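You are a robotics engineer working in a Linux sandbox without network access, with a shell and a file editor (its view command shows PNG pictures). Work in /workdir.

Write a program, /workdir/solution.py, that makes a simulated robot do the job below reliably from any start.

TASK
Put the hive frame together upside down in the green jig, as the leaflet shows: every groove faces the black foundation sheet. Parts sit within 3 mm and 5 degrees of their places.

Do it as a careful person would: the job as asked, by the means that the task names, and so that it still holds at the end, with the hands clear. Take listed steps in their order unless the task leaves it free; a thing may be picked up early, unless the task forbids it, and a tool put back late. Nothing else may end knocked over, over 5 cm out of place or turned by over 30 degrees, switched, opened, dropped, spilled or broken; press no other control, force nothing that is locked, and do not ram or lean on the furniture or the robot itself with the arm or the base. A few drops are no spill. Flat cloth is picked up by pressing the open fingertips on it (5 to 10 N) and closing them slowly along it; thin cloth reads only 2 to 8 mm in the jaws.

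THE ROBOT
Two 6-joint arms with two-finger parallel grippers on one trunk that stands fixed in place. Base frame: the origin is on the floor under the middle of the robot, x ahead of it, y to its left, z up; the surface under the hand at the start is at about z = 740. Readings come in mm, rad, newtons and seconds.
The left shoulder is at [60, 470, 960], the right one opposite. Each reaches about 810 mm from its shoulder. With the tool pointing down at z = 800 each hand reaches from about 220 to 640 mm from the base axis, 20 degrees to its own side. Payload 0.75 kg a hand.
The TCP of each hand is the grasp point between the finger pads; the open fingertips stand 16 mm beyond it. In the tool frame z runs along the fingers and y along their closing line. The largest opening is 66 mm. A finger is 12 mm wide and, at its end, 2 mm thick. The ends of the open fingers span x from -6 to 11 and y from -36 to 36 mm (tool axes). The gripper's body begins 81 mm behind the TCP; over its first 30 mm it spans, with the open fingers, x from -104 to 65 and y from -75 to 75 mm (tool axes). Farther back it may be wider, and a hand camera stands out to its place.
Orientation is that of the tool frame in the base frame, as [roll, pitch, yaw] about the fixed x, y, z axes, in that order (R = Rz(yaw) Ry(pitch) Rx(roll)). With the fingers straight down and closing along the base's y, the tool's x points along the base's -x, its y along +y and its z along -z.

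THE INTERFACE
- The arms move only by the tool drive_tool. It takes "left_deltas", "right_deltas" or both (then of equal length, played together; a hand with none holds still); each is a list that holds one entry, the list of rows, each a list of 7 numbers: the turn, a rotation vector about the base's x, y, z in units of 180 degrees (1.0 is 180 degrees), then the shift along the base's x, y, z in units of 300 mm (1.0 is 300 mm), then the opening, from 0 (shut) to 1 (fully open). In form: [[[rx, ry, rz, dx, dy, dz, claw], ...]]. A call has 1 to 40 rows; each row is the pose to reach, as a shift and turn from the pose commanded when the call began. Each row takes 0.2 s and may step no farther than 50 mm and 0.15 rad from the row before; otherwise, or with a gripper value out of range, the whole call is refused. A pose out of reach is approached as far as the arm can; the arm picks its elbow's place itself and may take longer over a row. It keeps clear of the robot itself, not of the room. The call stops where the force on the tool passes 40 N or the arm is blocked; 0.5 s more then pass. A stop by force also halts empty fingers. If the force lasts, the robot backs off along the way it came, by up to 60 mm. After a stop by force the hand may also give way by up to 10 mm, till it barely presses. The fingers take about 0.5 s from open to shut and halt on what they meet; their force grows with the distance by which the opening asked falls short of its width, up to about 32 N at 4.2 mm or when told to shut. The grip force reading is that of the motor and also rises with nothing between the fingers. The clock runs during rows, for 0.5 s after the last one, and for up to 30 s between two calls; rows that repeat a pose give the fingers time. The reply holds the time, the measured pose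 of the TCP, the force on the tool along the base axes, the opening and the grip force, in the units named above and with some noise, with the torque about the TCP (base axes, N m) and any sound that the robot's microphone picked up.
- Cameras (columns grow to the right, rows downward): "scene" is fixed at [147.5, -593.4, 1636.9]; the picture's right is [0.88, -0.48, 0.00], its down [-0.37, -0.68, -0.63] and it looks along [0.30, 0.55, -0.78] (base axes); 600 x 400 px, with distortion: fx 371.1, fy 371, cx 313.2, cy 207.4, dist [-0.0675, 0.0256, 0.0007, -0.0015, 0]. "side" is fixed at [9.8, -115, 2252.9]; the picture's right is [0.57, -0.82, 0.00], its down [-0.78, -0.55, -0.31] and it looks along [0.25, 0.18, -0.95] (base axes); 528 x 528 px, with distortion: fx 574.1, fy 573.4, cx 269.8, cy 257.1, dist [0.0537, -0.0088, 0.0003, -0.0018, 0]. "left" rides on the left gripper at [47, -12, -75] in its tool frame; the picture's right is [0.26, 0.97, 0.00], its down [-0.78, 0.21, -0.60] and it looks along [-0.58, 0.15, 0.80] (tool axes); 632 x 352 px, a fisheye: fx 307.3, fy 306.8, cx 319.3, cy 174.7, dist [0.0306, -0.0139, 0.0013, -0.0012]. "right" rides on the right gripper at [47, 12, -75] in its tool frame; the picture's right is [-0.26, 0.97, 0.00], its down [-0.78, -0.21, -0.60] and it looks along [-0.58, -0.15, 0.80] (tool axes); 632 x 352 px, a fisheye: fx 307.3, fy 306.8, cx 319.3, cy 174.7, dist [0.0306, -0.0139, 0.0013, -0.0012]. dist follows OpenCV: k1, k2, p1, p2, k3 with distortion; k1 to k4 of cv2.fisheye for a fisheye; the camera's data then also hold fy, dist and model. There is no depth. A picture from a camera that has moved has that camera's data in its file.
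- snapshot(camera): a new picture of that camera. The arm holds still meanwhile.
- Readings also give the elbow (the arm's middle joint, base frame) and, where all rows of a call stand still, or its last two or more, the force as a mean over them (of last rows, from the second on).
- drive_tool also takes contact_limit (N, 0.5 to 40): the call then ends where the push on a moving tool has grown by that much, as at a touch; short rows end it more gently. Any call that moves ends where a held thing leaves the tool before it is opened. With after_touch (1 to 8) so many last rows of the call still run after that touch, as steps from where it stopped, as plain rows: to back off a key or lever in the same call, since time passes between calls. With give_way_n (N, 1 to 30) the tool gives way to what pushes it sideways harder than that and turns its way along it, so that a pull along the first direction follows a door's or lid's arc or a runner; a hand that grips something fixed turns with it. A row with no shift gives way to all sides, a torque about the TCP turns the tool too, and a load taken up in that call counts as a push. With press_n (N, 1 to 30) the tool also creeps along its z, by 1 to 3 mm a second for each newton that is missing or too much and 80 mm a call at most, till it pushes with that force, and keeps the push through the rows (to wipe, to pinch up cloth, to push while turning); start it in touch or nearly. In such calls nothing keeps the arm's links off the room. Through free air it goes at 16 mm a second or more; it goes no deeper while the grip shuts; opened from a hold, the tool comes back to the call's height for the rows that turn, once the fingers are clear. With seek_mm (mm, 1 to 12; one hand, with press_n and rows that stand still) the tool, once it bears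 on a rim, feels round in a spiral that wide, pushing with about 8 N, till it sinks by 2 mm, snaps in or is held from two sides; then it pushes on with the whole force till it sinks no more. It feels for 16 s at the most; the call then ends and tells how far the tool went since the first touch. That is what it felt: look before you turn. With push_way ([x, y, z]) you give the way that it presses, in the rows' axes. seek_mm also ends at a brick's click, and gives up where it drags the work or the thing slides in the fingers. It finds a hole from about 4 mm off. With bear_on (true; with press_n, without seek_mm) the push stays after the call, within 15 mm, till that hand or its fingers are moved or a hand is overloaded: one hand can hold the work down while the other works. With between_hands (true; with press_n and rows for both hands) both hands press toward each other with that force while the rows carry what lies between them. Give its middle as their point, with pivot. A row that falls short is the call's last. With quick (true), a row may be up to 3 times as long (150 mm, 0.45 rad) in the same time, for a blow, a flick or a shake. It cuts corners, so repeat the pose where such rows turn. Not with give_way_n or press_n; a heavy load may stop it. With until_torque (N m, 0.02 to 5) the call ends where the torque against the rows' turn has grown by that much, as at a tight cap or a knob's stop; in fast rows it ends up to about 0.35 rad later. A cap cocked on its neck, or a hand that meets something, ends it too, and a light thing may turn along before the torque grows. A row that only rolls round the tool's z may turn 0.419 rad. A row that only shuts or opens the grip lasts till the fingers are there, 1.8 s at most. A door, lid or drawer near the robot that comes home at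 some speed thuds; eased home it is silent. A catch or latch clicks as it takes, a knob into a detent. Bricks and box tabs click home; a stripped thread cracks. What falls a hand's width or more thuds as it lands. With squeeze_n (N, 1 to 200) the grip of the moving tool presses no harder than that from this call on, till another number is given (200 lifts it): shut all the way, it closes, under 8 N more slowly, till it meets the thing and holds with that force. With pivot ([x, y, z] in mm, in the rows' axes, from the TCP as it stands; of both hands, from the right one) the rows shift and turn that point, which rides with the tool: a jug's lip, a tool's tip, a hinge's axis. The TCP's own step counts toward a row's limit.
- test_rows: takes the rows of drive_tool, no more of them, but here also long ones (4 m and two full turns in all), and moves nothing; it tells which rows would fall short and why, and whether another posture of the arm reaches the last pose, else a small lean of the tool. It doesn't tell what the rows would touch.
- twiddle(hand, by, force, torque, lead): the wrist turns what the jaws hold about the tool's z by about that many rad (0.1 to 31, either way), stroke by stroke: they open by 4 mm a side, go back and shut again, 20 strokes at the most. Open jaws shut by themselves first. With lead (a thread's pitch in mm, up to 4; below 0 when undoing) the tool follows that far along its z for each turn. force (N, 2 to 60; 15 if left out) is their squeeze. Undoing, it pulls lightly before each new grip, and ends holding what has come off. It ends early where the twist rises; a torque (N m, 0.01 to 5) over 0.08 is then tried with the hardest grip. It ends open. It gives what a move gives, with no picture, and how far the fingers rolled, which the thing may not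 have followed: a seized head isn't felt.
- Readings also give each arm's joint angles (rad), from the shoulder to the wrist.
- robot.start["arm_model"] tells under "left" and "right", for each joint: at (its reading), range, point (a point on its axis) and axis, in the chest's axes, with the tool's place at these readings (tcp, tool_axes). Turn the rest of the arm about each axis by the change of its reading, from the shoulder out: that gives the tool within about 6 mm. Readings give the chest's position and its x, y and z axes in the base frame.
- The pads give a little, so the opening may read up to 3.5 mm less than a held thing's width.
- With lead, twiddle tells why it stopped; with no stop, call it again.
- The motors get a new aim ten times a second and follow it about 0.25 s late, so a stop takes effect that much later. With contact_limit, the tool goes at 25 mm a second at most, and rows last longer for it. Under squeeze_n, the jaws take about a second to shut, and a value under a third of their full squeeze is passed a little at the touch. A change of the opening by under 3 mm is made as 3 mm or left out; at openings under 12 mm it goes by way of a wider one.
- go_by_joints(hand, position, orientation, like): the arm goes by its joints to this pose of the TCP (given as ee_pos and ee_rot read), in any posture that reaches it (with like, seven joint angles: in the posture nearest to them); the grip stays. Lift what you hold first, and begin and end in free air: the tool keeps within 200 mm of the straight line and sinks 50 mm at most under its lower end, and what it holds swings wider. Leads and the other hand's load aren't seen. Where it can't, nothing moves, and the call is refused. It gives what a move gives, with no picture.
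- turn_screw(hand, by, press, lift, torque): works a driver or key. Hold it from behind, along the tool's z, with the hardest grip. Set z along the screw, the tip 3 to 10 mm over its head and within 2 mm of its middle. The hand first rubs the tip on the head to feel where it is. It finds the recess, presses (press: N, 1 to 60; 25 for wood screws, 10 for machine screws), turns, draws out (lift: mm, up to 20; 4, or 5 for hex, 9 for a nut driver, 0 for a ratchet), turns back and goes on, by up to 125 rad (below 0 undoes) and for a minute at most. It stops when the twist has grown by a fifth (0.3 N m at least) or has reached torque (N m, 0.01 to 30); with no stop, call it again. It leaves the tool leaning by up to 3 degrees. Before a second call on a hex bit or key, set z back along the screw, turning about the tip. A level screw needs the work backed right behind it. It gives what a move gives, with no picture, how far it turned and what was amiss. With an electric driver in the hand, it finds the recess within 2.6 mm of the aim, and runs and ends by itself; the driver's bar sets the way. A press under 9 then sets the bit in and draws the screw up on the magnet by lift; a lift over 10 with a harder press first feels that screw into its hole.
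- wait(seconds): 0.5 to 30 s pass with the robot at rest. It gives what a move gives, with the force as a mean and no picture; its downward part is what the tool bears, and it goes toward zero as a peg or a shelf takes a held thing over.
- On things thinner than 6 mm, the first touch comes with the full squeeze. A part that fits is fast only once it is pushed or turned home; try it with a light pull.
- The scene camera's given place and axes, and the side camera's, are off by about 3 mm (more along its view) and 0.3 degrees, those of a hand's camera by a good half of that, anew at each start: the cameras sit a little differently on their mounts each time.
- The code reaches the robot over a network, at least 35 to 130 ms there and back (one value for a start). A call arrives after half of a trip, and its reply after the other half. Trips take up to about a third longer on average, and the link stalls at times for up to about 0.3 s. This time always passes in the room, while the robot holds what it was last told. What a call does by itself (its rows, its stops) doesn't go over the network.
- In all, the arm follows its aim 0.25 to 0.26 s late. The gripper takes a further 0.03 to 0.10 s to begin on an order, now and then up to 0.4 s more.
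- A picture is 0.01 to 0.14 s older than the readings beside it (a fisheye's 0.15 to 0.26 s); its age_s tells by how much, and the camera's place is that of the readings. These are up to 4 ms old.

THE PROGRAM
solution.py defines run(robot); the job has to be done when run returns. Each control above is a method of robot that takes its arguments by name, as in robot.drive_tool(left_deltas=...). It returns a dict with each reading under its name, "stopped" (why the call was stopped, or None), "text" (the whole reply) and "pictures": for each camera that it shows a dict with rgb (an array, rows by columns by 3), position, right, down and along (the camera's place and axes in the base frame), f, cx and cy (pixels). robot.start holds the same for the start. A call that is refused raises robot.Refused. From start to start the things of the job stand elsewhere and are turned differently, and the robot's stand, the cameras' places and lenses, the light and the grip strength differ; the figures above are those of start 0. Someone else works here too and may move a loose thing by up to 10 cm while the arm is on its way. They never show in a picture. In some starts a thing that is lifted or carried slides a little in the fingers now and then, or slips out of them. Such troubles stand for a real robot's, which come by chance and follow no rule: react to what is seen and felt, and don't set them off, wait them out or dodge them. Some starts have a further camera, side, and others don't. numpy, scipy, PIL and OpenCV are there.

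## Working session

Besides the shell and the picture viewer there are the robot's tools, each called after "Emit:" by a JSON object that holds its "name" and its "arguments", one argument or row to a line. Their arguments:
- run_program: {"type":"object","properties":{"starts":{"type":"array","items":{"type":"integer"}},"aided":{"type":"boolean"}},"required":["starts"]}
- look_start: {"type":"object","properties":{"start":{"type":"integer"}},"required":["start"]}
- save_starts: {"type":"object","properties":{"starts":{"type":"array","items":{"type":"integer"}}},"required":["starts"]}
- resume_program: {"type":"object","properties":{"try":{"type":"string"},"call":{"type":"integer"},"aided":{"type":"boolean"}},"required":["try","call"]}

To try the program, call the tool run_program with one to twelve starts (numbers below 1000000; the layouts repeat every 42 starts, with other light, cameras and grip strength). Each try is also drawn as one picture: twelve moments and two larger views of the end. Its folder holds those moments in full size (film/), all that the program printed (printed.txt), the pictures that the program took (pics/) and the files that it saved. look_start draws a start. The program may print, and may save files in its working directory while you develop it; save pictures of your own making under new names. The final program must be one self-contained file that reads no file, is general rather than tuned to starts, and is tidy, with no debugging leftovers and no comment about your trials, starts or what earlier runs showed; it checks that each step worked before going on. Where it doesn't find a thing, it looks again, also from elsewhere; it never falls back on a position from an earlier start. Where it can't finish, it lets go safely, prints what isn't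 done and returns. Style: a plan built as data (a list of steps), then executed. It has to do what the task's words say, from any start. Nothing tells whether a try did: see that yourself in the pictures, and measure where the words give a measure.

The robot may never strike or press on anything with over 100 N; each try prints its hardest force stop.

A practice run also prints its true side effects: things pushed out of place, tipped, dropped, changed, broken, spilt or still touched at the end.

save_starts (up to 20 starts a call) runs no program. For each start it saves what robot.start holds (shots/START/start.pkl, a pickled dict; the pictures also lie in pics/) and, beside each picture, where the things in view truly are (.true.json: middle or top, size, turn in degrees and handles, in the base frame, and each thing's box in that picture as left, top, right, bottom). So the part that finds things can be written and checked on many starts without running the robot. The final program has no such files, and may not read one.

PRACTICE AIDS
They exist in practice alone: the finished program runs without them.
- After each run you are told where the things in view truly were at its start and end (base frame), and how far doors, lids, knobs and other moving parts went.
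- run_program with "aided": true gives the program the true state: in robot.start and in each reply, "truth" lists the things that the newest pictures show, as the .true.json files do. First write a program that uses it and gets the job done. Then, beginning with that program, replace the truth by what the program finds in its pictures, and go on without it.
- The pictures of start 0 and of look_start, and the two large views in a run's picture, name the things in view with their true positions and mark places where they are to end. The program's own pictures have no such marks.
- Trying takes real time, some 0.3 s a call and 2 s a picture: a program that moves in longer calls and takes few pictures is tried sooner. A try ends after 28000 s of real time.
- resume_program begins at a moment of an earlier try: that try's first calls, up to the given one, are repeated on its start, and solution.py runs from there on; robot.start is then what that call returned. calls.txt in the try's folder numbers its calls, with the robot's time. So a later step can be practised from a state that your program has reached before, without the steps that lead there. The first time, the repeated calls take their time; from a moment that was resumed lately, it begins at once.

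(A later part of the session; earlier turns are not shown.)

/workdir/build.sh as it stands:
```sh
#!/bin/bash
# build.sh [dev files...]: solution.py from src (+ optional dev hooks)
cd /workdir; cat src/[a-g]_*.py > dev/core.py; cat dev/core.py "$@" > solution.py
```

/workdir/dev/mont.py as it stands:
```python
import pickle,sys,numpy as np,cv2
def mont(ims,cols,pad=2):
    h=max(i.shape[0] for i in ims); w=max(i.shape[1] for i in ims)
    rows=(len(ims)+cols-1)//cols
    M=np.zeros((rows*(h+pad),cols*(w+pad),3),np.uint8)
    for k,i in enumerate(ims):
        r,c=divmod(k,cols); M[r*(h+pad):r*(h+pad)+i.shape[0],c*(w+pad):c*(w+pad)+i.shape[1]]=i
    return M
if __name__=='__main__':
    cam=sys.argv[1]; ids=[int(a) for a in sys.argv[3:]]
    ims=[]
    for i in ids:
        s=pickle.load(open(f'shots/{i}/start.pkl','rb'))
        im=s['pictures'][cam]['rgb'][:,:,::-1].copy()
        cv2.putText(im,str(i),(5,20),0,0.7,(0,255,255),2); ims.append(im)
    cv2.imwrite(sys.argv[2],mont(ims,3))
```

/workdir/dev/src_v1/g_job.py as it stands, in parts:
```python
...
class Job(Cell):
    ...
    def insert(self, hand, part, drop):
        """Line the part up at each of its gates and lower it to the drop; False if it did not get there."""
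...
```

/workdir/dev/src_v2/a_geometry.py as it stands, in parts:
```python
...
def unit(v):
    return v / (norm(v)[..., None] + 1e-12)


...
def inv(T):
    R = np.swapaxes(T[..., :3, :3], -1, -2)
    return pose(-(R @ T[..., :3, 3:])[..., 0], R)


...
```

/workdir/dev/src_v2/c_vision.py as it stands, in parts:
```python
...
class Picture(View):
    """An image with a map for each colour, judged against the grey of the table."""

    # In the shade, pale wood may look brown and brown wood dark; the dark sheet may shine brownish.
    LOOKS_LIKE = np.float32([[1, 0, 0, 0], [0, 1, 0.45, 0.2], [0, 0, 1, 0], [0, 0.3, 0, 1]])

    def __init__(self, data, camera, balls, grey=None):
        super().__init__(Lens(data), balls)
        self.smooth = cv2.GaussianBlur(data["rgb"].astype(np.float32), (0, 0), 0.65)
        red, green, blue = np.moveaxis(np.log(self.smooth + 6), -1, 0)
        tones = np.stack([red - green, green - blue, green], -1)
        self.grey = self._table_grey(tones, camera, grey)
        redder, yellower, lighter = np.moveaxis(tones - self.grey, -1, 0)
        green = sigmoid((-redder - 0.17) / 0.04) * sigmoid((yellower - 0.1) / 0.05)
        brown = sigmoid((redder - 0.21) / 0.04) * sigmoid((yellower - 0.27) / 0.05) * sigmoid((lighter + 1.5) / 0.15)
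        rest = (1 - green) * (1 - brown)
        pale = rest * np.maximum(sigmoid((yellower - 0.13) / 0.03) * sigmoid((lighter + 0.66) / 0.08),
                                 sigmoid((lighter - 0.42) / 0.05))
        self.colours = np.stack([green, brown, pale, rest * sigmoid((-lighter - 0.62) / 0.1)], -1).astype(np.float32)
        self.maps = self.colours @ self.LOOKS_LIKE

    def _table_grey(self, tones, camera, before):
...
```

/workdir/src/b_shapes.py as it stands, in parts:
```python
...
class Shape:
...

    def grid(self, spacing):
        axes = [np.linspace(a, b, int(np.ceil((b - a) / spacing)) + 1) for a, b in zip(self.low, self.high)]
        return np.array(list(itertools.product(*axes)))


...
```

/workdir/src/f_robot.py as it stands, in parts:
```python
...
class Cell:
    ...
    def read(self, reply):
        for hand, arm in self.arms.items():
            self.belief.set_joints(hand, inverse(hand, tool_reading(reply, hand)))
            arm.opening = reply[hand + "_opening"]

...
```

```bash
cd /workdir; grep -hE "#[0-9]+ .*: (False|None)" runs/015_start{0,5,7}/printed.txt | sed -E 's/ +/ /g' | cut -c1-170 | head -120
```

```text
[ 47.4 c25] #12 right bottom bar: None n150 m0.49 f1.00 s1 | n146 m0.51 f1.00 s1 | n145 m0.50 f1.00 s0 moved [0. 0. 0.] 
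[ 205.1 c126] #40 left jig: None n149 m0.45 f0.60 s0 moved [0. 0. 0.] 
[ 493.3 c279] #84 left sheet: False n94 m0.33 f0.42 s0 | n92 m0.36 f0.44 s0 | n103 m0.42 f0.63 s1 moved [0. 0. 0.] 
[ 496.7 c281] #85 left sheet: None n187 m0.41 f0.50 s0 | n127 m0.63 f0.67 s1 | n125 m0.64 f0.68 s0 moved [0. 0. 0.] 
[ 506.1 c285] #87 left sheet: None n168 m0.42 f0.54 s0 | n143 m0.48 f0.54 s0 | n112 m0.37 f0.64 s1 moved [0. 0. 0.] 
[ 531.5 c301] #88 left sheet: None n49 m0.20 f0.26 s0 | n48 m0.17 f0.24 s0 | n54 m0.00 f0.19 s1 moved [0. 0. 0.] 
[ 549.3 c306] #90 right sheet: False n154 m0.00 f0.03 s0 | n155 m0.00 f0.02 s0 | n243 m0.02 f0.17 s2 moved [0. 0. 0.] 
[ 606.2 c330] #94 right sheet: None n56 m0.00 f0.09 s0 | n56 m0.00 f0.09 s0 | n49 m0.00 f0.11 s0 moved [0. 0. 0.] 
[ 650.0 c350] #100 right sheet: None n55 m0.00 f0.09 s0 | n55 m0.00 f0.09 s0 | n54 m0.00 f0.11 s0 moved [0. 0. 0.] 
[ 654.6 c355] #102 right sheet: None n56 m0.00 f0.09 s0 | n55 m0.00 f0.09 s0 | n58 m0.00 f0.11 s0 moved [0. 0. 0.] 
[ 685.9 c373] #103 right end bar A: None n27 m0.07 f0.93 s0 | n30 m0.55 f0.94 s1 | n68 m0.36 f0.64 s2 moved [0. 0. 0.] g24.0
[ 685.9 c373] #103 right sheet: None n56 m0.20 f0.34 s0 | n27 m0.24 f0.35 s0 | n28 m0.29 f0.46 s0 moved [0. 0. 0.] 
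[ 762.2 c414] #115 right top bar: None n24 m0.00 f0.94 s0 moved [0. 0. 0.] g54.0
[ 762.2 c414] #115 right end bar A: None n14 m0.40 f0.97 s0 moved [0. 0. 0.] g24.9
[ 828.3 c449] #128 left sheet: None n47 m0.20 f0.31 s0 | n13 m0.31 f0.34 s0 | n21 m0.26 f0.35 s0 moved [0. 0. 0.] 
[ 29.2 c21] #10 scene leaflet: False n69 m0.30 f0.94 s3 | n69 m0.30 f0.94 s2 | n69 m0.32 f0.94 s1 moved [0. 0. 0.] 
[ 29.2 c21] #11 side leaflet: None n53 m0.25 f0.74 s1 | n53 m0.25 f0.74 s0 | n56 m0.48 f0.94 s15 moved [0. 0. 0.] 
[ 64.0 c39] #14 right rest: None n19 m0.00 f0.05 s0 | n19 m0.00 f0.05 s0 | n46 m0.35 f0.35 s11 moved [0. 0. 0.] 
[ 9.7 c8] #2 scene jig: None n59 m0.47 f0.74 s3 moved [0. 0. 0.] 
[ 39.9 c24] #12 right bottom bar: None n105 m0.50 f1.00 s1 | n102 m0.50 f1.00 s1 | n103 m0.49 f1.00 s0 moved [0. 0. 0.] 
[ 67.5 c40] #14 right rest: None n24 m0.00 f0.13 s3 | n23 m0.00 f0.24 s1 | n65 m0.35 f0.35 s12 moved [0. 0. 0.] 
[ 179.8 c107] #31 left jig: None n82 m0.40 f0.69 s0 moved [0. 0. 0.] 
[ 184.1 c112] #33 left jig: None n81 m0.38 f0.42 s0 moved [0. 0. 0.] 
[ 299.5 c169] #49 left jig: None n14 m0.00 f0.27 s0 moved [0. 0. 0.] 
[ 305.3 c175] #51 left jig: None n19 m0.00 f0.26 s0 moved [0. 0. 0.] 
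[ 317.6 c184] #53 left jig: None n14 m0.00 f0.28 s0 moved [0. 0. 0.] 
[ 321.7 c189] #55 left jig: None n33 m0.07 f0.43 s0 moved [0. 0. 0.] 
[ 418.3 c238] #67 left top bar: None n40 m0.24 f0.35 s0 | n44 m0.27 f0.38 s0 | n55 m0.00 f0.07 s0 moved [0. 0. 0.] g41.0
[ 446.3 c253] #72 left top bar: None n55 m0.45 f0.55 s1 | n58 m0.46 f0.55 s0 | n58 m0.28 f0.39 s0 moved [0. 0. 0.] g45.0
[ 448.2 c256] #74 left top bar: None n59 m0.49 f0.61 s0 | n60 m0.49 f0.58 s0 | n64 m0.33 f0.43 s0 moved [0. 0. 0.] g46.0
[ 458.0 c263] #76 left top bar: None n52 m0.44 f0.53 s1 | n56 m0.42 f0.52 s0 | n56 m0.26 f0.38 s0 moved [0. 0. 0.] g47.0
[ 459.9 c266] #78 left top bar: None n55 m0.44 f0.54 s0 | n60 m0.45 f0.55 s0 | n59 m0.25 f0.35 s0 moved [0. 0. 0.] g48.0
[ 468.5 c272] #80 left top bar: None n53 m0.43 f0.52 s0 | n57 m0.43 f0.52 s0 | n59 m0.25 f0.36 s0 moved [0. 0. 0.] g49.0
[ 475.4 c279] #82 left top bar: None n58 m0.49 f0.58 s0 | n63 m0.50 f0.59 s0 | n59 m0.24 f0.38 s0 moved [0. 0. 0.] g50.0
[ 582.3 c328] #93 left sheet: None n50 m0.20 f0.26 s0 | n52 m0.12 f0.19 s0 | n55 m0.00 f0.15 s0 moved [0. 0. 0.] 
[ 587.9 c330] #94 left sheet: None n52 m0.00 f0.20 s0 | n54 m0.00 f0.20 s0 | n55 m0.07 f0.24 s2 moved [0. 0. 0.] 
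[ 627.8 c345] #99 left sheet: None n48 m0.00 f0.05 s0 | n47 m0.00 f0.04 s0 | n57 m0.00 f0.11 s0 moved [0. 0. 0.] 
[ 629.6 c348] #101 left sheet: None n49 m0.00 f0.04 s0 | n48 m0.00 f0.04 s0 | n56 m0.13 f0.15 s1 moved [0. 0. 0.] 
[ 638.3 c356] #103 left sheet: None n49 m0.00 f0.05 s0 | n48 m0.00 f0.05 s0 | n58 m0.05 f0.14 s0 moved [0. 0. 0.] 
[ 642.4 c361] #105 left sheet: None n49 m0.00 f0.04 s0 | n50 m0.00 f0.04 s0 | n57 m0.03 f0.12 s0 moved [0. 0. 0.] 
[ 651.1 c369] #107 left sheet: None n49 m0.00 f0.04 s0 | n49 m0.00 f0.05 s0 | n58 m0.05 f0.16 s0 moved [0. 0. 0.] 
[ 655.5 c374] #109 left sheet: None n49 m0.00 f0.04 s0 | n48 m0.00 f0.04 s0 | n57 m0.14 f0.17 s1 moved [0. 0. 0.] 
[ 704.0 c396] #111 left sheet: None n49 m0.00 f0.11 s0 | n52 m0.00 f0.12 s0 | n60 m0.00 f0.10 s0 moved [0. 0. 0.] 
[ 722.1 c403] #114 left sheet: None n49 m0.00 f0.07 s0 | n49 m0.00 f0.07 s0 | n57 m0.00 f0.10 s0 moved [0. 0. 0.] 
[ 740.1 c409] #117 right sheet: None n86 m0.40 f0.49 s1 | n84 m0.40 f0.49 s1 | n81 m0.41 f0.50 s0 moved [0. 0. 0.] 
[ 755.8 c417] #119 left sheet: None n49 m0.00 f0.08 s0 | n50 m0.00 f0.08 s0 | n58 m0.03 f0.17 s0 moved [0. 0. 0.] 
[ 759.9 c422] #121 left sheet: None n49 m0.00 f0.08 s0 | n49 m0.00 f0.08 s0 | n57 m0.14 f0.21 s1 moved [0. 0. 0.] 
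[ 768.6 c430] #123 left sheet: None n49 m0.00 f0.08 s0 | n50 m0.00 f0.08 s0 | n58 m0.00 f0.17 s0 moved [0. 0. 0.] 
[ 777.9 c439] #125 left sheet: None n50 m0.00 f0.08 s0 | n54 m0.00 f0.08 s0 | n60 m0.03 f0.18 s0 moved [0. 0. 0.] 
[ 791.1 c451] #127 left sheet: None n50 m0.00 f0.09 s0 | n48 m0.00 f0.09 s0 | n59 m0.00 f0.20 s0 moved [0. 0. 0.] 
[ 793.9 c455] #129 left sheet: None n50 m0.00 f0.07 s0 | n48 m0.00 f0.07 s0 | n59 m0.00 f0.16 s0 moved [0. 0. 0.] 
[ 842.6 c477] #131 left end bar B: None n26 m0.18 f0.94 s0 | n26 m0.36 f0.75 s0 | n48 m0.05 f0.31 s1 moved [0. 0. 0.] g32.0
[ 842.6 c477] #131 left sheet: None n41 m0.00 f0.17 s0 | n50 m0.00 f0.25 s0 | n57 m0.25 f0.33 s2 moved [0. 0. 0.] 
[ 871.3 c485] #134 left sheet: None n48 m0.05 f0.23 s0 | n49 m0.05 f0.23 s0 | n57 m0.04 f0.23 s0 moved [0. 0. 0.] 
[ 914.4 c500] #139 left sheet: None n50 m0.00 f0.23 s0 | n50 m0.00 f0.22 s0 | n58 m0.24 f0.31 s3 moved [0. 0. 0.] 
[ 917.5 c504] #141 left sheet: None n50 m0.00 f0.20 s0 | n51 m0.00 f0.20 s0 | n57 m0.28 f0.32 s2 moved [0. 0. 0.] 
[ 927.9 c513] #143 left sheet: None n50 m0.10 f0.25 s0 | n50 m0.12 f0.25 s0 | n57 m0.05 f0.22 s2 moved [0. 0. 0.] 
[ 931.0 c517] #145 left sheet: None n50 m0.00 f0.19 s0 | n51 m0.00 f0.19 s0 | n58 m0.22 f0.30 s2 moved [0. 0. 0.] 
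[ 939.8 c525] #147 left sheet: None n50 m0.00 f0.23 s0 | n50 m0.00 f0.23 s0 | n59 m0.25 f0.32 s2 moved [0. 0. 0.] 
[ 943.3 c529] #149 left sheet: None n50 m0.08 f0.22 s0 | n51 m0.08 f0.22 s0 | n55 m0.12 f0.25 s2 moved [0. 0. 0.] 
[ 993.5 c552] #151 left end bar B: None n14 m0.15 f0.88 s0 | n15 m0.40 f0.80 s0 | n37 m0.11 f0.47 s0 moved [0. 0. 0.] g42.8
[1015.7 c557] #153 right end bar B: None n82 m0.49 f0.62 s2 | n72 m0.41 f0.55 s1 | n58 m0.47 f0.62 s1 moved [0. 0. 0.] g42.8
[1022.4 c560] #154 left sheet: None n51 m0.00 f0.08 s0 | n54 m0.00 f0.09 s0 | n55 m0.00 f0.09 s0 moved [0. 0. 0.] 
[1053.8 c574] #159 left sheet: None n50 m0.00 f0.06 s0 | n54 m0.00 f0.05 s0 | n56 m0.00 f0.07 s0 moved [0. 0. 0.] 
[1058.0 c579] #161 left sheet: None n50 m0.00 f0.05 s0 | n48 m0.00 f0.05 s0 | n56 m0.00 f0.08 s0 moved [0. 0. 0.] 
[1109.9 c603] #163 left top bar: None n33 m0.45 f0.95 s0 | n31 m0.44 f0.92 s0 | n19 m0.53 f0.61 s0 moved [0. 0. 0.] g81.4
[1109.9 c603] #163 left end bar B: None n16 m0.11 f0.78 s0 | n22 m0.32 f0.58 s0 | n55 m0.15 f0.27 s3 moved [0. 0. 0.] g43.8
[1109.9 c603] #163 left sheet: None n37 m0.00 f0.13 s0 | n53 m0.00 f0.20 s0 | n56 m0.09 f0.25 s0 moved [0. 0. 0.] 
[1127.6 c610] #166 left sheet: None n51 m0.00 f0.07 s0 | n54 m0.00 f0.07 s0 | n57 m0.00 f0.08 s0 moved [0. 0. 0.] 
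[1166.4 c624] #171 left sheet: None n51 m0.00 f0.19 s0 | n52 m0.00 f0.19 s0 | n57 m0.23 f0.27 s1 moved [0. 0. 0.] 
[1170.7 c629] #173 left sheet: None n51 m0.02 f0.19 s0 | n50 m0.02 f0.18 s0 | n56 m0.07 f0.13 s0 moved [0. 0. 0.] 
[1179.3 c637] #175 left sheet: None n50 m0.02 f0.18 s0 | n50 m0.02 f0.18 s0 | n57 m0.16 f0.22 s1 moved [0. 0. 0.] 
[1183.4 c642] #177 left sheet: None n50 m0.00 f0.17 s0 | n50 m0.00 f0.17 s0 | n56 m0.23 f0.24 s1 moved [0. 0. 0.] 
[1192.4 c650] #179 left sheet: None n50 m0.04 f0.17 s0 | n51 m0.04 f0.16 s0 | n57 m0.00 f0.14 s0 moved [0. 0. 0.] 
[1196.7 c655] #181 left sheet: None n50 m0.02 f0.18 s0 | n50 m0.02 f0.18 s0 | n57 m0.24 f0.26 s1 moved [0. 0. 0.] 
[1246.8 c678] #183 left end bar B: None n18 m0.11 f0.79 s0 | n19 m0.32 f0.69 s0 | n58 m0.09 f0.36 s0 moved [0. 0. 0.] g45.8
[1261.9 c682] #185 right sheet: False n121 m0.17 f0.91 s0 | n145 m0.42 f1.00 s1 | n146 m0.47 f0.97 s0 moved [0. 0. 0.] 
[1268.7 c685] #186 left sheet: None n51 m0.17 f0.28 s0 | n50 m0.25 f0.30 s0 | n57 m0.17 f0.30 s0 moved [0. 0. 0.] 
[1310.2 c700] #191 left sheet: None n51 m0.12 f0.24 s0 | n53 m0.11 f0.23 s0 | n56 m0.23 f0.32 s0 moved [0. 0. 0.] 
[1314.3 c705] #193 left sheet: None n50 m0.05 f0.21 s0 | n53 m0.05 f0.20 s0 | n56 m0.18 f0.25 s0 moved [0. 0. 0.] 
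[1322.2 c712] #195 left sheet: None n50 m0.14 f0.22 s0 | n53 m0.09 f0.18 s0 | n56 m0.11 f0.21 s1 moved [0. 0. 0.] 
[1326.8 c717] #197 left sheet: None n51 m0.13 f0.24 s0 | n53 m0.09 f0.21 s0 | n57 m0.21 f0.26 s1 moved [0. 0. 0.] 
[1335.6 c725] #199 left sheet: None n52 m0.14 f0.22 s0 | n52 m0.17 f0.21 s0 | n53 m0.25 f0.32 s1 moved [0. 0. 0.] 
[1339.9 c730] #201 left sheet: None n52 m0.07 f0.22 s0 | n52 m0.07 f0.22 s0 | n57 m0.19 f0.26 s1 moved [0. 0. 0.] 
[1393.9 c755] #203 left top bar: None n30 m0.37 f0.77 s0 | n46 m0.45 f0.66 s0 | n25 m0.20 f0.46 s0 moved [0. 0. 0.] g86.4
[1393.9 c755] #203 left end bar B: None n16 m0.12 f0.79 s0 | n24 m0.41 f0.57 s0 | n62 m0.06 f0.27 s3 moved [0. 0. 0.] g57.8
```

```bash
cd /workdir; grep -hE "#[0-9]+ .*: True.*\|" runs/015_start{0,5,7}/printed.txt | sed -E 's/ +/ /g' | cut -c1-170 | head -120; cat dev/refit.py dev/ov.py
```

```text
[ 69.9 c39] #14 right top bar: True n44 m0.68 f0.99 s2 | n46 m0.98 f1.00 s1 moved [-0.8 0.2 -0.1] g3.0
[ 75.0 c41] #15 right top bar: True n44 m0.61 f1.00 s2 | n44 m0.30 f0.68 s3 | n44 m0.30 f0.66 s1 moved [0.4 0.3 2. ] g4.0
[ 172.4 c109] #38 left end bar B: True n71 m0.71 f1.00 s1 | n76 m0.66 f1.00 s1 | n68 m0.69 f1.00 s0 moved [ 1.3 -4.5 2.3] g1.0
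[ 181.7 c111] #39 left top bar: True n19 m0.67 f1.00 s0 | n15 m0.75 f1.00 s0 | n20 m0.61 f1.00 s0 moved [-0. -0. -0.] g26.0
[ 181.7 c111] #39 left end bar A: True n78 m0.67 f0.98 s1 | n74 m0.69 f0.98 s0 | n73 m0.71 f1.00 s0 moved [-0.7 -0.1 -0.1] g1.0
[ 181.7 c111] #39 left rack: True n105 m0.62 f0.97 s1 | n94 m0.60 f0.97 s0 | n88 m0.50 f0.94 s1 moved [ 0.3 -0.1 -0.3] 
[ 205.1 c126] #40 left rack: True n45 m0.65 f0.99 s0 | n45 m0.56 f0.99 s1 | n44 m0.45 f0.99 s0 moved [-0.3 -0.1 0.3] 
[ 222.6 c132] #42 right end bar A: True n67 m0.66 f1.00 s0 | n69 m0.67 f1.00 s0 | n67 m0.69 f1.00 s0 moved [0.4 0.1 0.6] g2.0
[ 413.5 c235] #70 left top bar: True n29 m0.66 f1.00 s0 | n28 m0.74 f1.00 s0 | n25 m0.74 f1.00 s0 moved [ 0.3 -0.3 -0.3] g41.0
[ 453.9 c264] #77 left end bar B: True n39 m0.70 f0.86 s0 | n23 m0.79 f0.88 s0 | n23 m0.74 f0.95 s0 moved [-0. -0. -0.] g16.0
[ 457.6 c266] #78 left top bar: True n25 m0.64 f0.94 s0 | n22 m0.86 f0.95 s0 moved [ 0.9 1. -0.4] g46.0
[ 457.6 c266] #78 left end bar B: True n26 m0.62 f0.88 s0 | n26 m0.77 f0.88 s0 | n26 m0.85 f0.92 s0 moved [-0. 0.1 -0.2] g16.0
[ 461.8 c269] #79 right end bar A: True n35 m0.64 f1.00 s1 | n36 m0.64 f1.00 s0 | n36 m0.64 f1.00 s0 moved [ 1.1 -0.2 -0.2] g20.0
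[ 469.7 c271] #80 left end bar A: True n25 m0.62 f0.96 s1 | n25 m0.78 f0.98 s0 | n26 m0.75 f0.92 s0 moved [ 0. -0.9 -0.1] g20.0
[ 483.2 c277] #83 left top bar: True n14 m0.72 f1.00 s0 | n20 m0.90 f1.00 s0 moved [-0.2 1.4 0. ] g49.0
[ 499.5 c283] #86 left sheet: True n202 m0.65 f0.83 s0 | n143 m0.72 f0.76 s0 | n138 m0.71 f0.75 s0 moved [0.1 0. 0.1] 
[ 538.9 c303] #89 left sheet: True n50 m0.22 f0.47 s0 | n51 m0.20 f0.44 s0 | n27 m0.81 f1.00 s0 moved [-0.2 -0. 1.5] 
[ 574.4 c313] #93 right sheet: True n146 m0.53 f0.78 s1 | n147 m0.68 f0.97 s2 | n146 m0.71 f0.97 s1 moved [-0.3 -4.3 1.2] 
[ 624.8 c335] #96 left end bar B: True n84 m0.67 f0.99 s0 | n87 m0.72 f1.00 s0 | n85 m0.76 f0.99 s0 moved [-0.1 -0.1 0. ] g20.0
[ 650.0 c350] #100 right end bar A: True n19 m0.64 f1.00 s0 | n28 m0.61 f1.00 s0 | n18 m0.67 f1.00 s0 moved [0.1 0.1 0. ] g24.0
[ 695.5 c377] #105 left end bar A: True n17 m0.18 f1.00 s1 | n16 m0.81 f1.00 s1 moved [ 0.8 1.2 -0.6] g24.0
[ 699.5 c380] #106 right end bar A: True n57 m0.56 f0.94 s0 | n52 m0.25 f0.80 s4 | n66 m0.26 f0.82 s1 moved [ 0.2 -0.3 0.1] g24.0
[ 699.5 c380] #106 right sheet: True n34 m0.49 f0.98 s5 | n34 m0.79 f0.82 s4 | n31 m1.00 f1.00 s1 moved [ 6.4 -1.6 -2. ] 
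[ 707.8 c384] #108 left end bar B: True n125 m0.58 f0.91 s1 | n123 m0.57 f0.92 s1 | n119 m0.61 f0.91 s0 moved [0.2 0.1 0. ] g24.0
[ 707.8 c384] #108 left sheet: True n116 m0.15 f0.77 s1 | n99 m0.85 f0.97 s6 moved [ 5.5 1.3 -0.3] 
[ 718.0 c389] #110 right sheet: True n46 m0.35 f1.00 s3 | n68 m0.94 f0.85 s6 moved [ 5. 3.1 -0.3] 
[ 724.8 c393] #112 right rest: True n126 m0.64 f0.77 s2 | n126 m0.64 f0.76 s1 | n126 m0.64 f0.76 s0 moved [-0.4 2.6 1. ] 
[ 728.8 c395] #113 right rest: True n105 m0.69 f0.77 s1 | n105 m0.92 f0.96 s1 moved [-0.5 -2. 0.8] 
[ 774.2 c418] #117 left end bar B: True n93 m0.71 f0.84 s1 | n78 m0.74 f0.81 s0 | n57 m0.61 f0.75 s0 moved [0.1 0.2 0. ] g24.0
[ 778.5 c420] #118 left end bar B: True n56 m0.69 f0.96 s0 | n58 m0.71 f0.96 s0 moved [ 0.1 0.1 -0. ] g24.0
[ 784.2 c422] #119 left bottom bar: True n34 m0.44 f0.44 s1 | n36 m0.67 f0.75 s1 | n45 m0.38 f0.38 s1 moved [ 0.1 0. -0. ] g9.0
[ 790.6 c427] #120 left bottom bar: True n48 m0.59 f0.92 s1 | n54 m0.66 f0.86 s1 | n56 m0.71 f0.83 s1 moved [-0. -0. -0.1] g10.0
[ 796.7 c435] #123 right top bar: True n38 m0.00 f1.00 s0 | n37 m1.00 f1.00 s1 moved [-1.7 0.3 0.2] g54.0
[ 813.7 c442] #125 left end bar A: True n25 m0.72 f1.00 s1 | n25 m0.96 f1.00 s1 moved [-0.3 -0.1 -0. ] g26.9
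[ 819.7 c444] #126 left top bar: True n41 m0.21 f0.89 s0 | n45 m0.87 f0.82 s0 moved [ 1.3 -0.6 -0. ] g54.0
[ 824.4 c447] #127 right end bar B: True n27 m0.71 f0.97 s1 | n29 m0.67 f0.95 s1 moved [ 0.8 0.1 -0. ] g24.0
[ 828.3 c449] #128 left top bar: True n14 m0.28 f0.97 s0 | n40 m0.87 f0.99 s0 moved [ 0.6 -1.3 -0.3] g54.0
[ 832.9 c451] #129 left top bar: True n103 m0.68 f0.82 s0 | n109 m0.72 f0.81 s0 moved [ 0. -0.4 0.3] g54.0
[ 46.1 c26] #13 right bottom bar: True n35 m0.54 f1.00 s1 | n35 m0.54 f1.00 s0 | n34 m0.85 f1.00 s2 moved [ 0. -1.6 -3.9] g1.0
[ 67.5 c40] #14 right top bar: True n43 m0.42 f1.00 s3 | n63 m0.44 f1.00 s3 | n45 m0.67 f1.00 s2 moved [-0.2 3. 4.8] g3.0
[ 67.5 c40] #14 right bottom bar: True n36 m0.58 f1.00 s0 | n36 m0.92 f1.00 s1 moved [-0.3 -2.8 2.2] g2.0
[ 73.5 c42] #15 right top bar: True n35 m0.63 f1.00 s1 | n34 m0.65 f1.00 s1 | n34 m0.94 f1.00 s1 moved [ 0.5 -0.1 -3.4] g4.0
[ 237.0 c139] #42 left sheet: True n26 m0.17 f0.67 s0 | n33 m0.61 f0.76 s1 | n32 m0.72 f0.81 s0 moved [1.2 0.5 0.8] 
[ 258.3 c153] #43 left rack: True n34 m0.71 f1.00 s1 | n33 m0.73 f1.00 s0 | n44 m0.78 f0.99 s0 moved [1. 0.5 0.2] 
[ 350.5 c203] #57 left top bar: True n32 m0.36 f0.78 s0 | n27 m0.59 f0.80 s0 | n32 m0.31 f0.67 s0 moved [-0.2 0.8 -0.3] g35.0
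[ 388.5 c221] #65 left end bar B: True n112 m0.34 f1.00 s6 | n109 m0.93 f1.00 s2 moved [1.3 1. 0.1] g1.0
[ 512.8 c296] #84 left top bar: True n76 m0.71 f0.78 s0 | n77 m0.68 f0.76 s0 | n64 m0.43 f0.58 s0 moved [ 0. -0.2 -0. ] g52.0
[ 547.0 c310] #90 left end bar A: True n15 m0.68 f1.00 s0 | n14 m0.67 f1.00 s0 | n14 m0.61 f1.00 s0 moved [ 0.1 0.1 -0.1] g30.0
[ 547.0 c310] #90 left sheet: True n147 m0.65 f0.64 s1 | n146 m0.66 f0.64 s0 | n144 m0.72 f0.83 s1 moved [ 3.6 -2. -0.1] 
[ 553.0 c312] #91 left sheet: True n144 m0.56 f1.00 s5 | n145 m0.96 f1.00 s5 moved [ 3.2 2.4 -0.6] 
[ 559.5 c314] #92 left sheet: True n65 m0.57 f0.66 s2 | n66 m0.56 f0.65 s0 | n81 m0.79 f0.82 s0 moved [ 0.6 -4.9 0.7] 
[ 627.8 c346] #100 right sheet: True n130 m0.54 f0.97 s1 | n136 m0.99 f0.95 s3 moved [1.2 0.8 5.1] 
[ 704.0 c396] #111 left top bar: True n44 m0.70 f1.00 s0 | n15 m1.00 f1.00 s0 moved [-0. 0.6 0. ] g62.0
[ 704.0 c396] #111 left end bar B: True n21 m0.25 f0.91 s0 | n19 m0.59 f0.89 s0 | n75 m0.16 f0.62 s0 moved [ 1.1 -0.4 0.2] g28.0
[ 709.1 c398] #112 right sheet: True n99 m0.68 f0.82 s0 | n101 m0.52 f0.96 s2 | n101 m0.66 f0.55 s1 moved [-0.2 -0. 0.1] 
[ 722.1 c403] #114 left end bar B: True n48 m0.69 f0.99 s1 | n31 m0.80 f1.00 s0 moved [-1. 0.8 -0.1] g30.0
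[ 864.9 c482] #133 right end bar A: True n81 m0.47 f0.79 s0 | n50 m0.70 f0.98 s0 | n52 m0.70 f0.98 s0 moved [ 0. -0.1 0. ] g42.0
[ 871.3 c485] #134 left end bar B: True n46 m0.29 f0.95 s0 | n29 m0.83 f1.00 s1 moved [-1.5 1.7 -0.1] g33.0
[ 890.5 c489] #136 right top bar: True n87 m0.52 f1.00 s1 | n85 m0.52 f1.00 s1 | n62 m0.78 f1.00 s1 moved [-0.6 -0.3 -1.6] g67.7
[ 993.5 c552] #151 left sheet: True n35 m0.00 f0.50 s0 | n56 m0.22 f0.66 s3 | n56 m0.81 f0.92 s3 moved [-3.7 2.6 13.7] 
[1022.4 c560] #154 left end bar B: True n46 m0.23 f0.91 s1 | n30 m0.79 f1.00 s1 moved [-1.9 1.7 -0.2] g42.8
[1144.7 c614] #168 right end bar B: True n62 m0.67 f1.00 s2 | n63 m0.83 f1.00 s1 moved [ 0.2 -0.8 0.6] g44.8
[1246.8 c678] #183 left top bar: True n49 m0.42 f1.00 s0 | n30 m0.70 f1.00 s0 | n26 m0.65 f0.98 s0 moved [-0. 0.9 0. ] g82.4
[1246.8 c678] #183 left sheet: True n50 m0.25 f0.56 s0 | n54 m0.45 f0.61 s1 | n57 m0.65 f0.90 s1 moved [-2.5 3.6 8.5] 
[1254.6 c680] #184 right sheet: True n105 m0.61 f0.75 s3 | n105 m0.58 f0.77 s1 | n97 m0.70 f0.74 s1 moved [ 2.1 2.9 -5.7] 
[1261.9 c682] #185 right end bar A: True n53 m0.68 f0.94 s0 | n65 m0.57 f0.76 s0 | n63 m0.59 f0.73 s0 moved [-0.1 0.1 0. ] g66.5
[1268.7 c685] #186 left end bar B: True n45 m0.68 f0.99 s0 | n45 m0.79 f1.00 s0 | n44 m0.81 f1.00 s0 moved [0.9 0.2 0.1] g46.8
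[1393.9 c755] #203 left sheet: True n52 m0.22 f0.62 s0 | n53 m0.91 f0.90 s4 moved [-1.5 2.1 3.4] 
[1402.4 c757] #204 right end bar B: True n55 m0.13 f1.00 s1 | n40 m0.38 f1.00 s6 | n48 m0.71 f1.00 s2 moved [-6. 1.2 -4.7] g56.8
[1410.9 c759] #205 right top bar: True n79 m0.66 f1.00 s0 | n83 m0.70 f1.00 s0 | n93 m0.72 f1.00 s0 moved [ 0.1 0.1 -0.1] g85.4
[1410.9 c759] #205 right end bar A: True n84 m0.36 f0.79 s1 | n57 m0.67 f0.88 s1 | n62 m0.65 f0.81 s1 moved [-0.7 1.9 0.9] g73.7
[1410.9 c759] #205 right sheet: True n79 m0.67 f0.92 s7 | n78 m0.85 f0.87 s3 moved [ 2.4 4.1 -3.8] 
"""refit.py run ids... : redo the fits of a run's pictures from their priors with the present code"""
import sys;sys.path.insert(0,'/workdir/dev')
from ov import *
np.set_printoptions(precision=1,suppress=True,linewidth=200)
def refit(e,rng=np.random.default_rng(0)):
    p=Picture(e['data'],e['eye'],e['balls'],e['grey']);out=[]
    for name,r,fs in e['fits']:
        if not any(fs) or name not in e['before']: continue
        poses=e['after'];T,cov=e['before'][name]
        f=fit_shape(p,SHAPES[name],T,cov+spread(.003,1.),[(SHAPES[m],U) for m,U in poses.items() if m!=name],rng)
        out.append((name,r,fs,f))
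    return out
if __name__=='__main__':
    L=load(sys.argv[1])
    for i in map(int,sys.argv[2:]) if sys.argv[2:] else range(len(L)):
        for name,r,fs,f in refit(L[i]):
            o=next(x for x in fs if x)[0];m=[SHAPES[name].middle]
            print(i,L[i]['cam'],name,r,f"old m{o[5]:.2f} f{o[6]:.2f}",f and f"new n{f.seen:.0f} m{f.matched:.2f} f{f.filled:.2f} {(apply(f.pose,m)-apply(o[0],m))[0]}")
"""ov.py run out.png scale cols ids... : pictures with the model (after) drawn in"""
import sys,pickle,glob;sys.path.insert(0,'/workdir/dev')
from core import *
from mont import mont
from servo import rundir
def load(run): return pickle.load(open(rundir(run)+'/log.pkl','rb'))
CL={'jig':(255,0,255),'top bar':(0,255,255),'bottom bar':(255,255,0),'sheet':(0,0,255),'end bar A':(255,128,0),'end bar B':(0,128,255),'rack':(0,255,0),'rest':(0,255,0),'leaflet':(255,0,0)}
def draw(e,sc,poses=None,balls=False,crop=None,flip=True):
    im=cv2.resize(e['data']['rgb'][:,:,::-1].copy(),None,fx=sc,fy=sc,interpolation=cv2.INTER_CUBIC)
    p=Picture(e['data'],e['eye'],e['balls'],e['grey'])
    if poses is None: poses=e.get('after') or {n:v[0] for n,v in e['before'].items()}
    for n,T in poses.items():
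        o=outline(p,SHAPES[n],T,[(SHAPES[m],U) for m,U in poses.items() if m!=n])
        for uv in p.lens.project(apply(T,o.points)):
            u,v=((uv+.5)*sc-.5).round().astype(int);im[v:v+(1 if sc<2 else 2),u:u+(1 if sc<2 else 2)]=CL[n]
    if crop: x0,y0,x1,y1=[int(c*sc) for c in crop];im=im[y0:y1,x0:x1].copy()
    if flip and e['cam'] in HANDS: im=im[::-1,::-1].copy()
    return im
if __name__=='__main__':
    L=load(sys.argv[1]);sc=float(sys.argv[3]);ims=[]
    ids=[]
    for a in sys.argv[5:]:
        if '-' in a: x,y=a.split('-');ids+=[str(i) for i in range(int(x),min(int(y)+1,len(L)))]
        else: ids.append(a)
    for a in ids:
        i=int(a.rstrip('rb'));e=L[i]
        im=draw(e,sc,{} if a.endswith('r') else {n:v[0] for n,v in e['before'].items()} if a.endswith('b') else None)
        cv2.putText(im,f"{a} {e['cam']}",(5,20),0,0.7,(0,255,255),2);ims.append(im)
    cv2.imwrite(sys.argv[2],mont(ims,int(sys.argv[4])))
```

```bash
cd /workdir; cp solution.py dev/last_exp_solution.py; python3 dev/ov.py 15_0 view/a.png 1 2 90b 91b 84b 85b 92b 93b 2>&1 | tail -3
```

```text
(no output)
```

View /workdir/view/a.png

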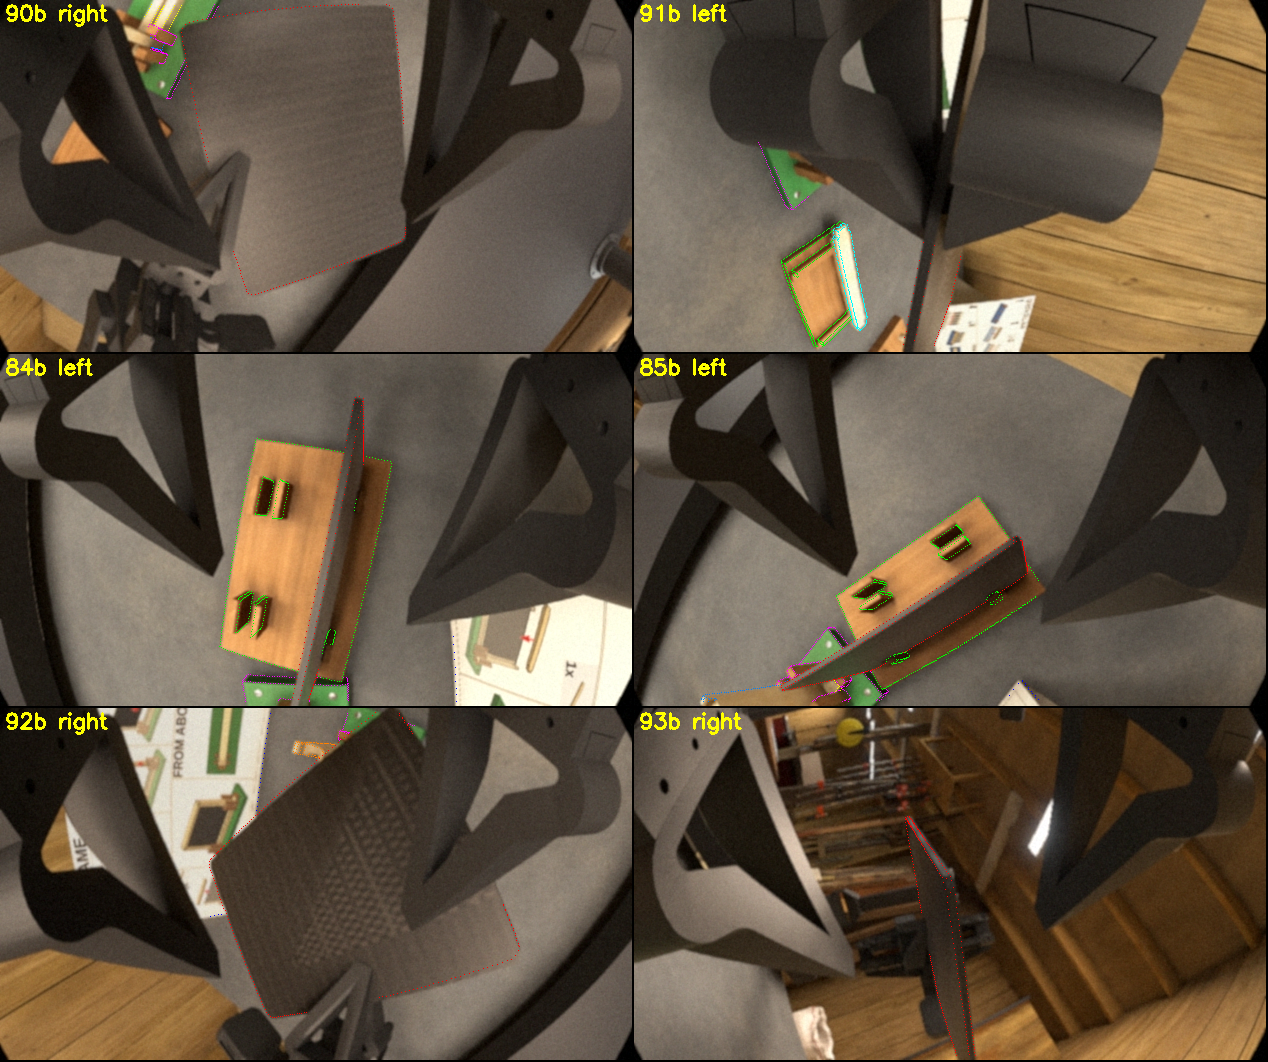

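```bash
cd /workdir; cat > dev/sub.py <<'EOF'
import glob
def P(k): return glob.glob(f'/workdir/src/{k}_*.py')[0] if len(k)==1 else k
def sub(k, old, new, count=1):
    path=P(k);s=open(path).read()
    assert s.count(old)==count, (path, old, s.count(old))
    open(path,'w').write(s.replace(old,new))
def between(k, a, b, new):
    """replace from the start of a up to the start of b"""
    path=P(k);s=open(path).read()
    assert s.count(a)==1,(a,s.count(a))
    i=s.index(a);j=len(s) if b is None else s.index(b,i+1)
    open(path,'w').write(s[:i]+new+s[j:])
EOF
python3 - <<'EOF'
import sys;sys.path.insert(0,'dev')
from sub import *
sub('c','''    # In the shade, pale wood may look brown and brown wood dark; the dark sheet may shine brownish.
    LOOKS_LIKE = np.float32([[1, 0, 0, 0], [0, 1, 0.45, 0.2], [0, 0, 1, 0], [0, 0.3, 0, 1]])
''','''    # In the shade, pale wood may look brown and brown wood dark; the dark sheet may shine brownish or plain grey.
    LOOKS_LIKE = np.float32([[1, 0, 0, 0], [0, 1, 0.45, 0.25], [0, 0, 1, 0], [0, 0.3, 0, 1]])
    GREY_LOOKS_LIKE = np.float32([0, 0, 0, 0.32])
''')
sub('c','''        self.maps = self.colours @ self.LOOKS_LIKE
''','''        self.maps = self.colours @ self.LOOKS_LIKE + (1 - self.colours.sum(-1, keepdims=True)) * self.GREY_LOOKS_LIKE
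''')
sub('b','''    def grid(self, spacing):''','''    def is_edge_on(self, T):
        """Whether little of the solid faces an eye in whose frame it has the pose T."""
        areas = 1 / (self.high - self.low)
        return np.abs(unit(inv(T)[:3, 3] - self.middle)) @ areas < 0.22 * areas.max()

    def grid(self, spacing):''')
EOF
./build.sh; python3 dev/refit.py 15_0 $(seq 83 111) | grep sheet;  python3 dev/refit.py 15_7 $(seq 88 125) 183 184 185 | grep sheet
```

```text
83 left sheet True old m0.96 f1.00 new n171 m0.96 f1.00 [ 0. -0.  0.]
84 left sheet False old m0.33 f0.42 new n94 m0.75 f0.78 [ 0.1 -0.1  0.1]
85 left sheet None old m0.41 f0.50 new n130 m0.72 f0.70 [ 0.1 -0.   0.2]
86 left sheet True old m0.65 f0.83 new n142 m0.91 f0.93 [0.1 0.  0.2]
87 left sheet None old m0.42 f0.54 new n154 m0.81 f0.81 [ 0.1 -0.2  0.1]
88 left sheet None old m0.20 f0.26 new n49 m0.45 f0.49 [-0.  -0.1 -1. ]
89 left sheet True old m0.22 f0.47 new n49 m0.80 f0.93 [-0.3 -0.6 -0.5]
90 right sheet False old m0.00 f0.03 new n175 m0.63 f0.76 [ 0.8 -1.4 -0.4]
91 left sheet True old m0.96 f1.00 new n46 m0.43 f0.55 [ 0.1 -1.5  0.1]
92 right sheet True old m0.73 f0.75 new n206 m0.95 f0.95 [-0.1 -0.1 -0.3]
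93 right sheet True old m0.53 f0.78 new n145 m0.72 f0.94 [ 0.   0.4 -0. ]
94 right sheet None old m0.00 f0.09 new n58 m0.60 f0.60 [-0.1  0.4  0.4]
95 left sheet True old m0.97 f1.00 new n221 m0.97 f1.00 [-0.  -0.1 -0.1]
96 left sheet True old m0.78 f1.00 new n163 m0.77 f1.00 [ 0.1 -0.1  0.4]
97 left sheet True old m0.95 f1.00 new n92 m0.95 f1.00 [ 0. -0.  0.]
98 left sheet True old m0.96 f0.99 new n135 m0.96 f1.00 [-0.1 -0.   0.2]
99 left sheet True old m0.95 f0.94 new n153 m0.94 f1.00 [-0.3  0.1  0.1]
100 right sheet None old m0.00 f0.09 new n56 m0.48 f0.50 [ 0. -0.  0.]
101 left sheet True old m0.94 f0.93 new n160 m0.92 f0.99 [ 0.1 -0.1  0.1]
102 right sheet None old m0.00 f0.09 new n56 m0.43 f0.50 [-0. -0.  0.]
103 right sheet None old m0.20 f0.34 new n27 m0.66 f0.72 [0.  0.1 0. ]
104 left sheet True old m0.80 f0.82 new n92 m0.87 f0.91 [-0.2  0.1  0.4]
105 left sheet True old m0.80 f0.96 new n72 m0.85 f0.99 [0.1 0.5 0.4]
106 right sheet True old m0.49 f0.98 new n28 m0.36 f0.95 [0.3 0.4 1. ]
107 left sheet True old m1.00 f1.00 None
108 left sheet True old m0.15 f0.77 new n112 m0.14 f0.79 [ 0.6 -0.3 -0.2]
109 left sheet True old m0.82 f0.78 new n21 m0.79 f0.83 [-0.2 -0.   0. ]
110 right sheet True old m0.35 f1.00 new n67 m0.94 f0.91 [ 4.2  1.9 -3.3]
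111 right sheet True old m0.90 f0.96 new n128 m0.81 f0.99 [ 2.1 -2.6  4.3]
90 left sheet True old m0.65 f0.64 new n149 m0.84 f0.90 [ 0.1 -0.   0.3]
91 left sheet True old m0.56 f1.00 new n143 m0.78 f1.00 [ 1.   0.9 -1.6]
92 left sheet True old m0.57 f0.66 new n75 m0.87 f0.85 [ 2.6  0.5 -0.9]
93 left sheet None old m0.20 f0.26 new n51 m0.49 f0.54 [ 0.  -0.2 -0.5]
94 left sheet None old m0.00 f0.20 new n51 m0.33 f0.66 [-0.2  0.2  0.1]
95 right sheet True old m0.88 f1.00 new n186 m0.89 f1.00 [-0.  -0.1 -0.4]
96 right sheet True old m0.91 f1.00 new n153 m0.91 f1.00 [-0.1  0.   0.4]
97 right sheet True old m0.97 f1.00 new n131 m0.95 f1.00 [ 0.1 -0.   0. ]
98 right sheet True old m0.99 f1.00 new n126 m0.99 f1.00 [-0.1 -0.1  0. ]
99 left sheet None old m0.00 f0.05 new n48 m0.58 f0.63 [-1.2 -0.2  0. ]
100 right sheet True old m0.54 f0.97 new n130 m0.72 f0.98 [0.2 0.3 0.5]
101 left sheet None old m0.00 f0.04 new n50 m0.45 f0.56 [-0.6 -0.1  0.1]
102 right sheet True old m0.97 f0.89 new n148 m0.96 f0.90 [-0.1 -0.   0.1]
103 left sheet None old m0.00 f0.05 new n49 m0.53 f0.66 [-0.6 -0.   0.1]
104 right sheet True old m0.99 f0.95 new n138 m0.99 f0.99 [0.  0.  0.5]
105 left sheet None old m0.00 f0.04 new n50 m0.50 f0.64 [-0.6 -0.   0. ]
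106 right sheet True old m0.96 f0.91 new n146 m0.97 f0.91 [-0.1 -0.1  0.1]
107 left sheet None old m0.00 f0.04 new n49 m0.65 f0.67 [-0.6 -0.   0.1]
108 right sheet True old m0.99 f0.98 new n137 m0.98 f0.99 [-0.  -0.   0.1]
109 left sheet None old m0.00 f0.04 new n49 m0.51 f0.64 [-0.6 -0.   0. ]
110 right sheet True old m0.97 f0.89 new n149 m0.96 f0.89 [-0. -0. -0.]
111 left sheet None old m0.00 f0.11 new n36 m0.36 f0.47 [-0.6 -0.   0. ]
112 right sheet True old m0.68 f0.82 new n98 m0.56 f0.89 [-1.4  1.6  0.1]
113 right sheet True old m0.90 f0.96 new n113 m0.94 f0.98 [ 0.3 -0.2  0.1]
114 left sheet None old m0.00 f0.07 new n50 m0.60 f0.66 [-0.5 -0.   0.1]
115 right sheet True old m0.99 f0.98 new n169 m0.98 f1.00 [ 0.   0.1 -0.4]
116 right sheet True old m0.97 f1.00 new n146 m0.97 f1.00 [0.2 0.2 0.3]
117 right sheet None old m0.40 f0.49 new n84 m0.77 f0.71 [0.1 0.  0.1]
118 right sheet True old m0.96 f1.00 new n198 m0.97 f1.00 [ 0.1  0.1 -0.1]
119 left sheet None old m0.00 f0.08 new n49 m0.50 f0.68 [-0.6 -0.2 -0.1]
120 right sheet True old m0.98 f1.00 new n160 m0.99 f1.00 [-0.  -0.1  0.2]
121 left sheet None old m0.00 f0.08 new n50 m0.51 f0.59 [-0.5 -0.2 -0.1]
122 right sheet True old m1.00 f0.90 new n158 m1.00 f1.00 [-0.  -0.1  0.2]
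123 left sheet None old m0.00 f0.08 new n49 m0.38 f0.61 [-0.5 -0.1 -0.1]
124 right sheet True old m1.00 f1.00 new n161 m1.00 f1.00 [-0.   0.   0.1]
125 left sheet None old m0.00 f0.08 new n50 m0.38 f0.61 [-0.5 -0.1 -0.1]
183 left sheet True old m0.25 f0.56 new n49 m0.64 f0.80 [-1.6 -0.   0.2]
184 right sheet True old m0.61 f0.75 new n102 m0.65 f0.75 [ 0. -0. -0.]
185 right sheet False old m0.17 f0.91 new n129 m0.19 f0.99 [-1.1  0.1 -0.3]
```

```bash
cd /workdir; python3 dev/ov.py 15_5 view/a.png 1 3 0-11 2>&1 | tail -3; grep -E "leaflet" runs/015_start5/printed.txt | head
```

```text
[  29.2 c21] find_group leaflet list
[  29.2 c21]   #10 scene leaflet: False n69 m0.30 f0.94 s3 | n69 m0.30 f0.94 s2 | n69 m0.32 f0.94 s1 moved [0. 0. 0.] 
[  29.2 c21]   #11 side leaflet: None n53 m0.25 f0.74 s1 | n53 m0.25 f0.74 s0 | n56 m0.48 f0.94 s15 moved [0. 0. 0.] 
END leaflet [ 870.9 -140.   871.7] [-115.7 -280.4  118.2]
```

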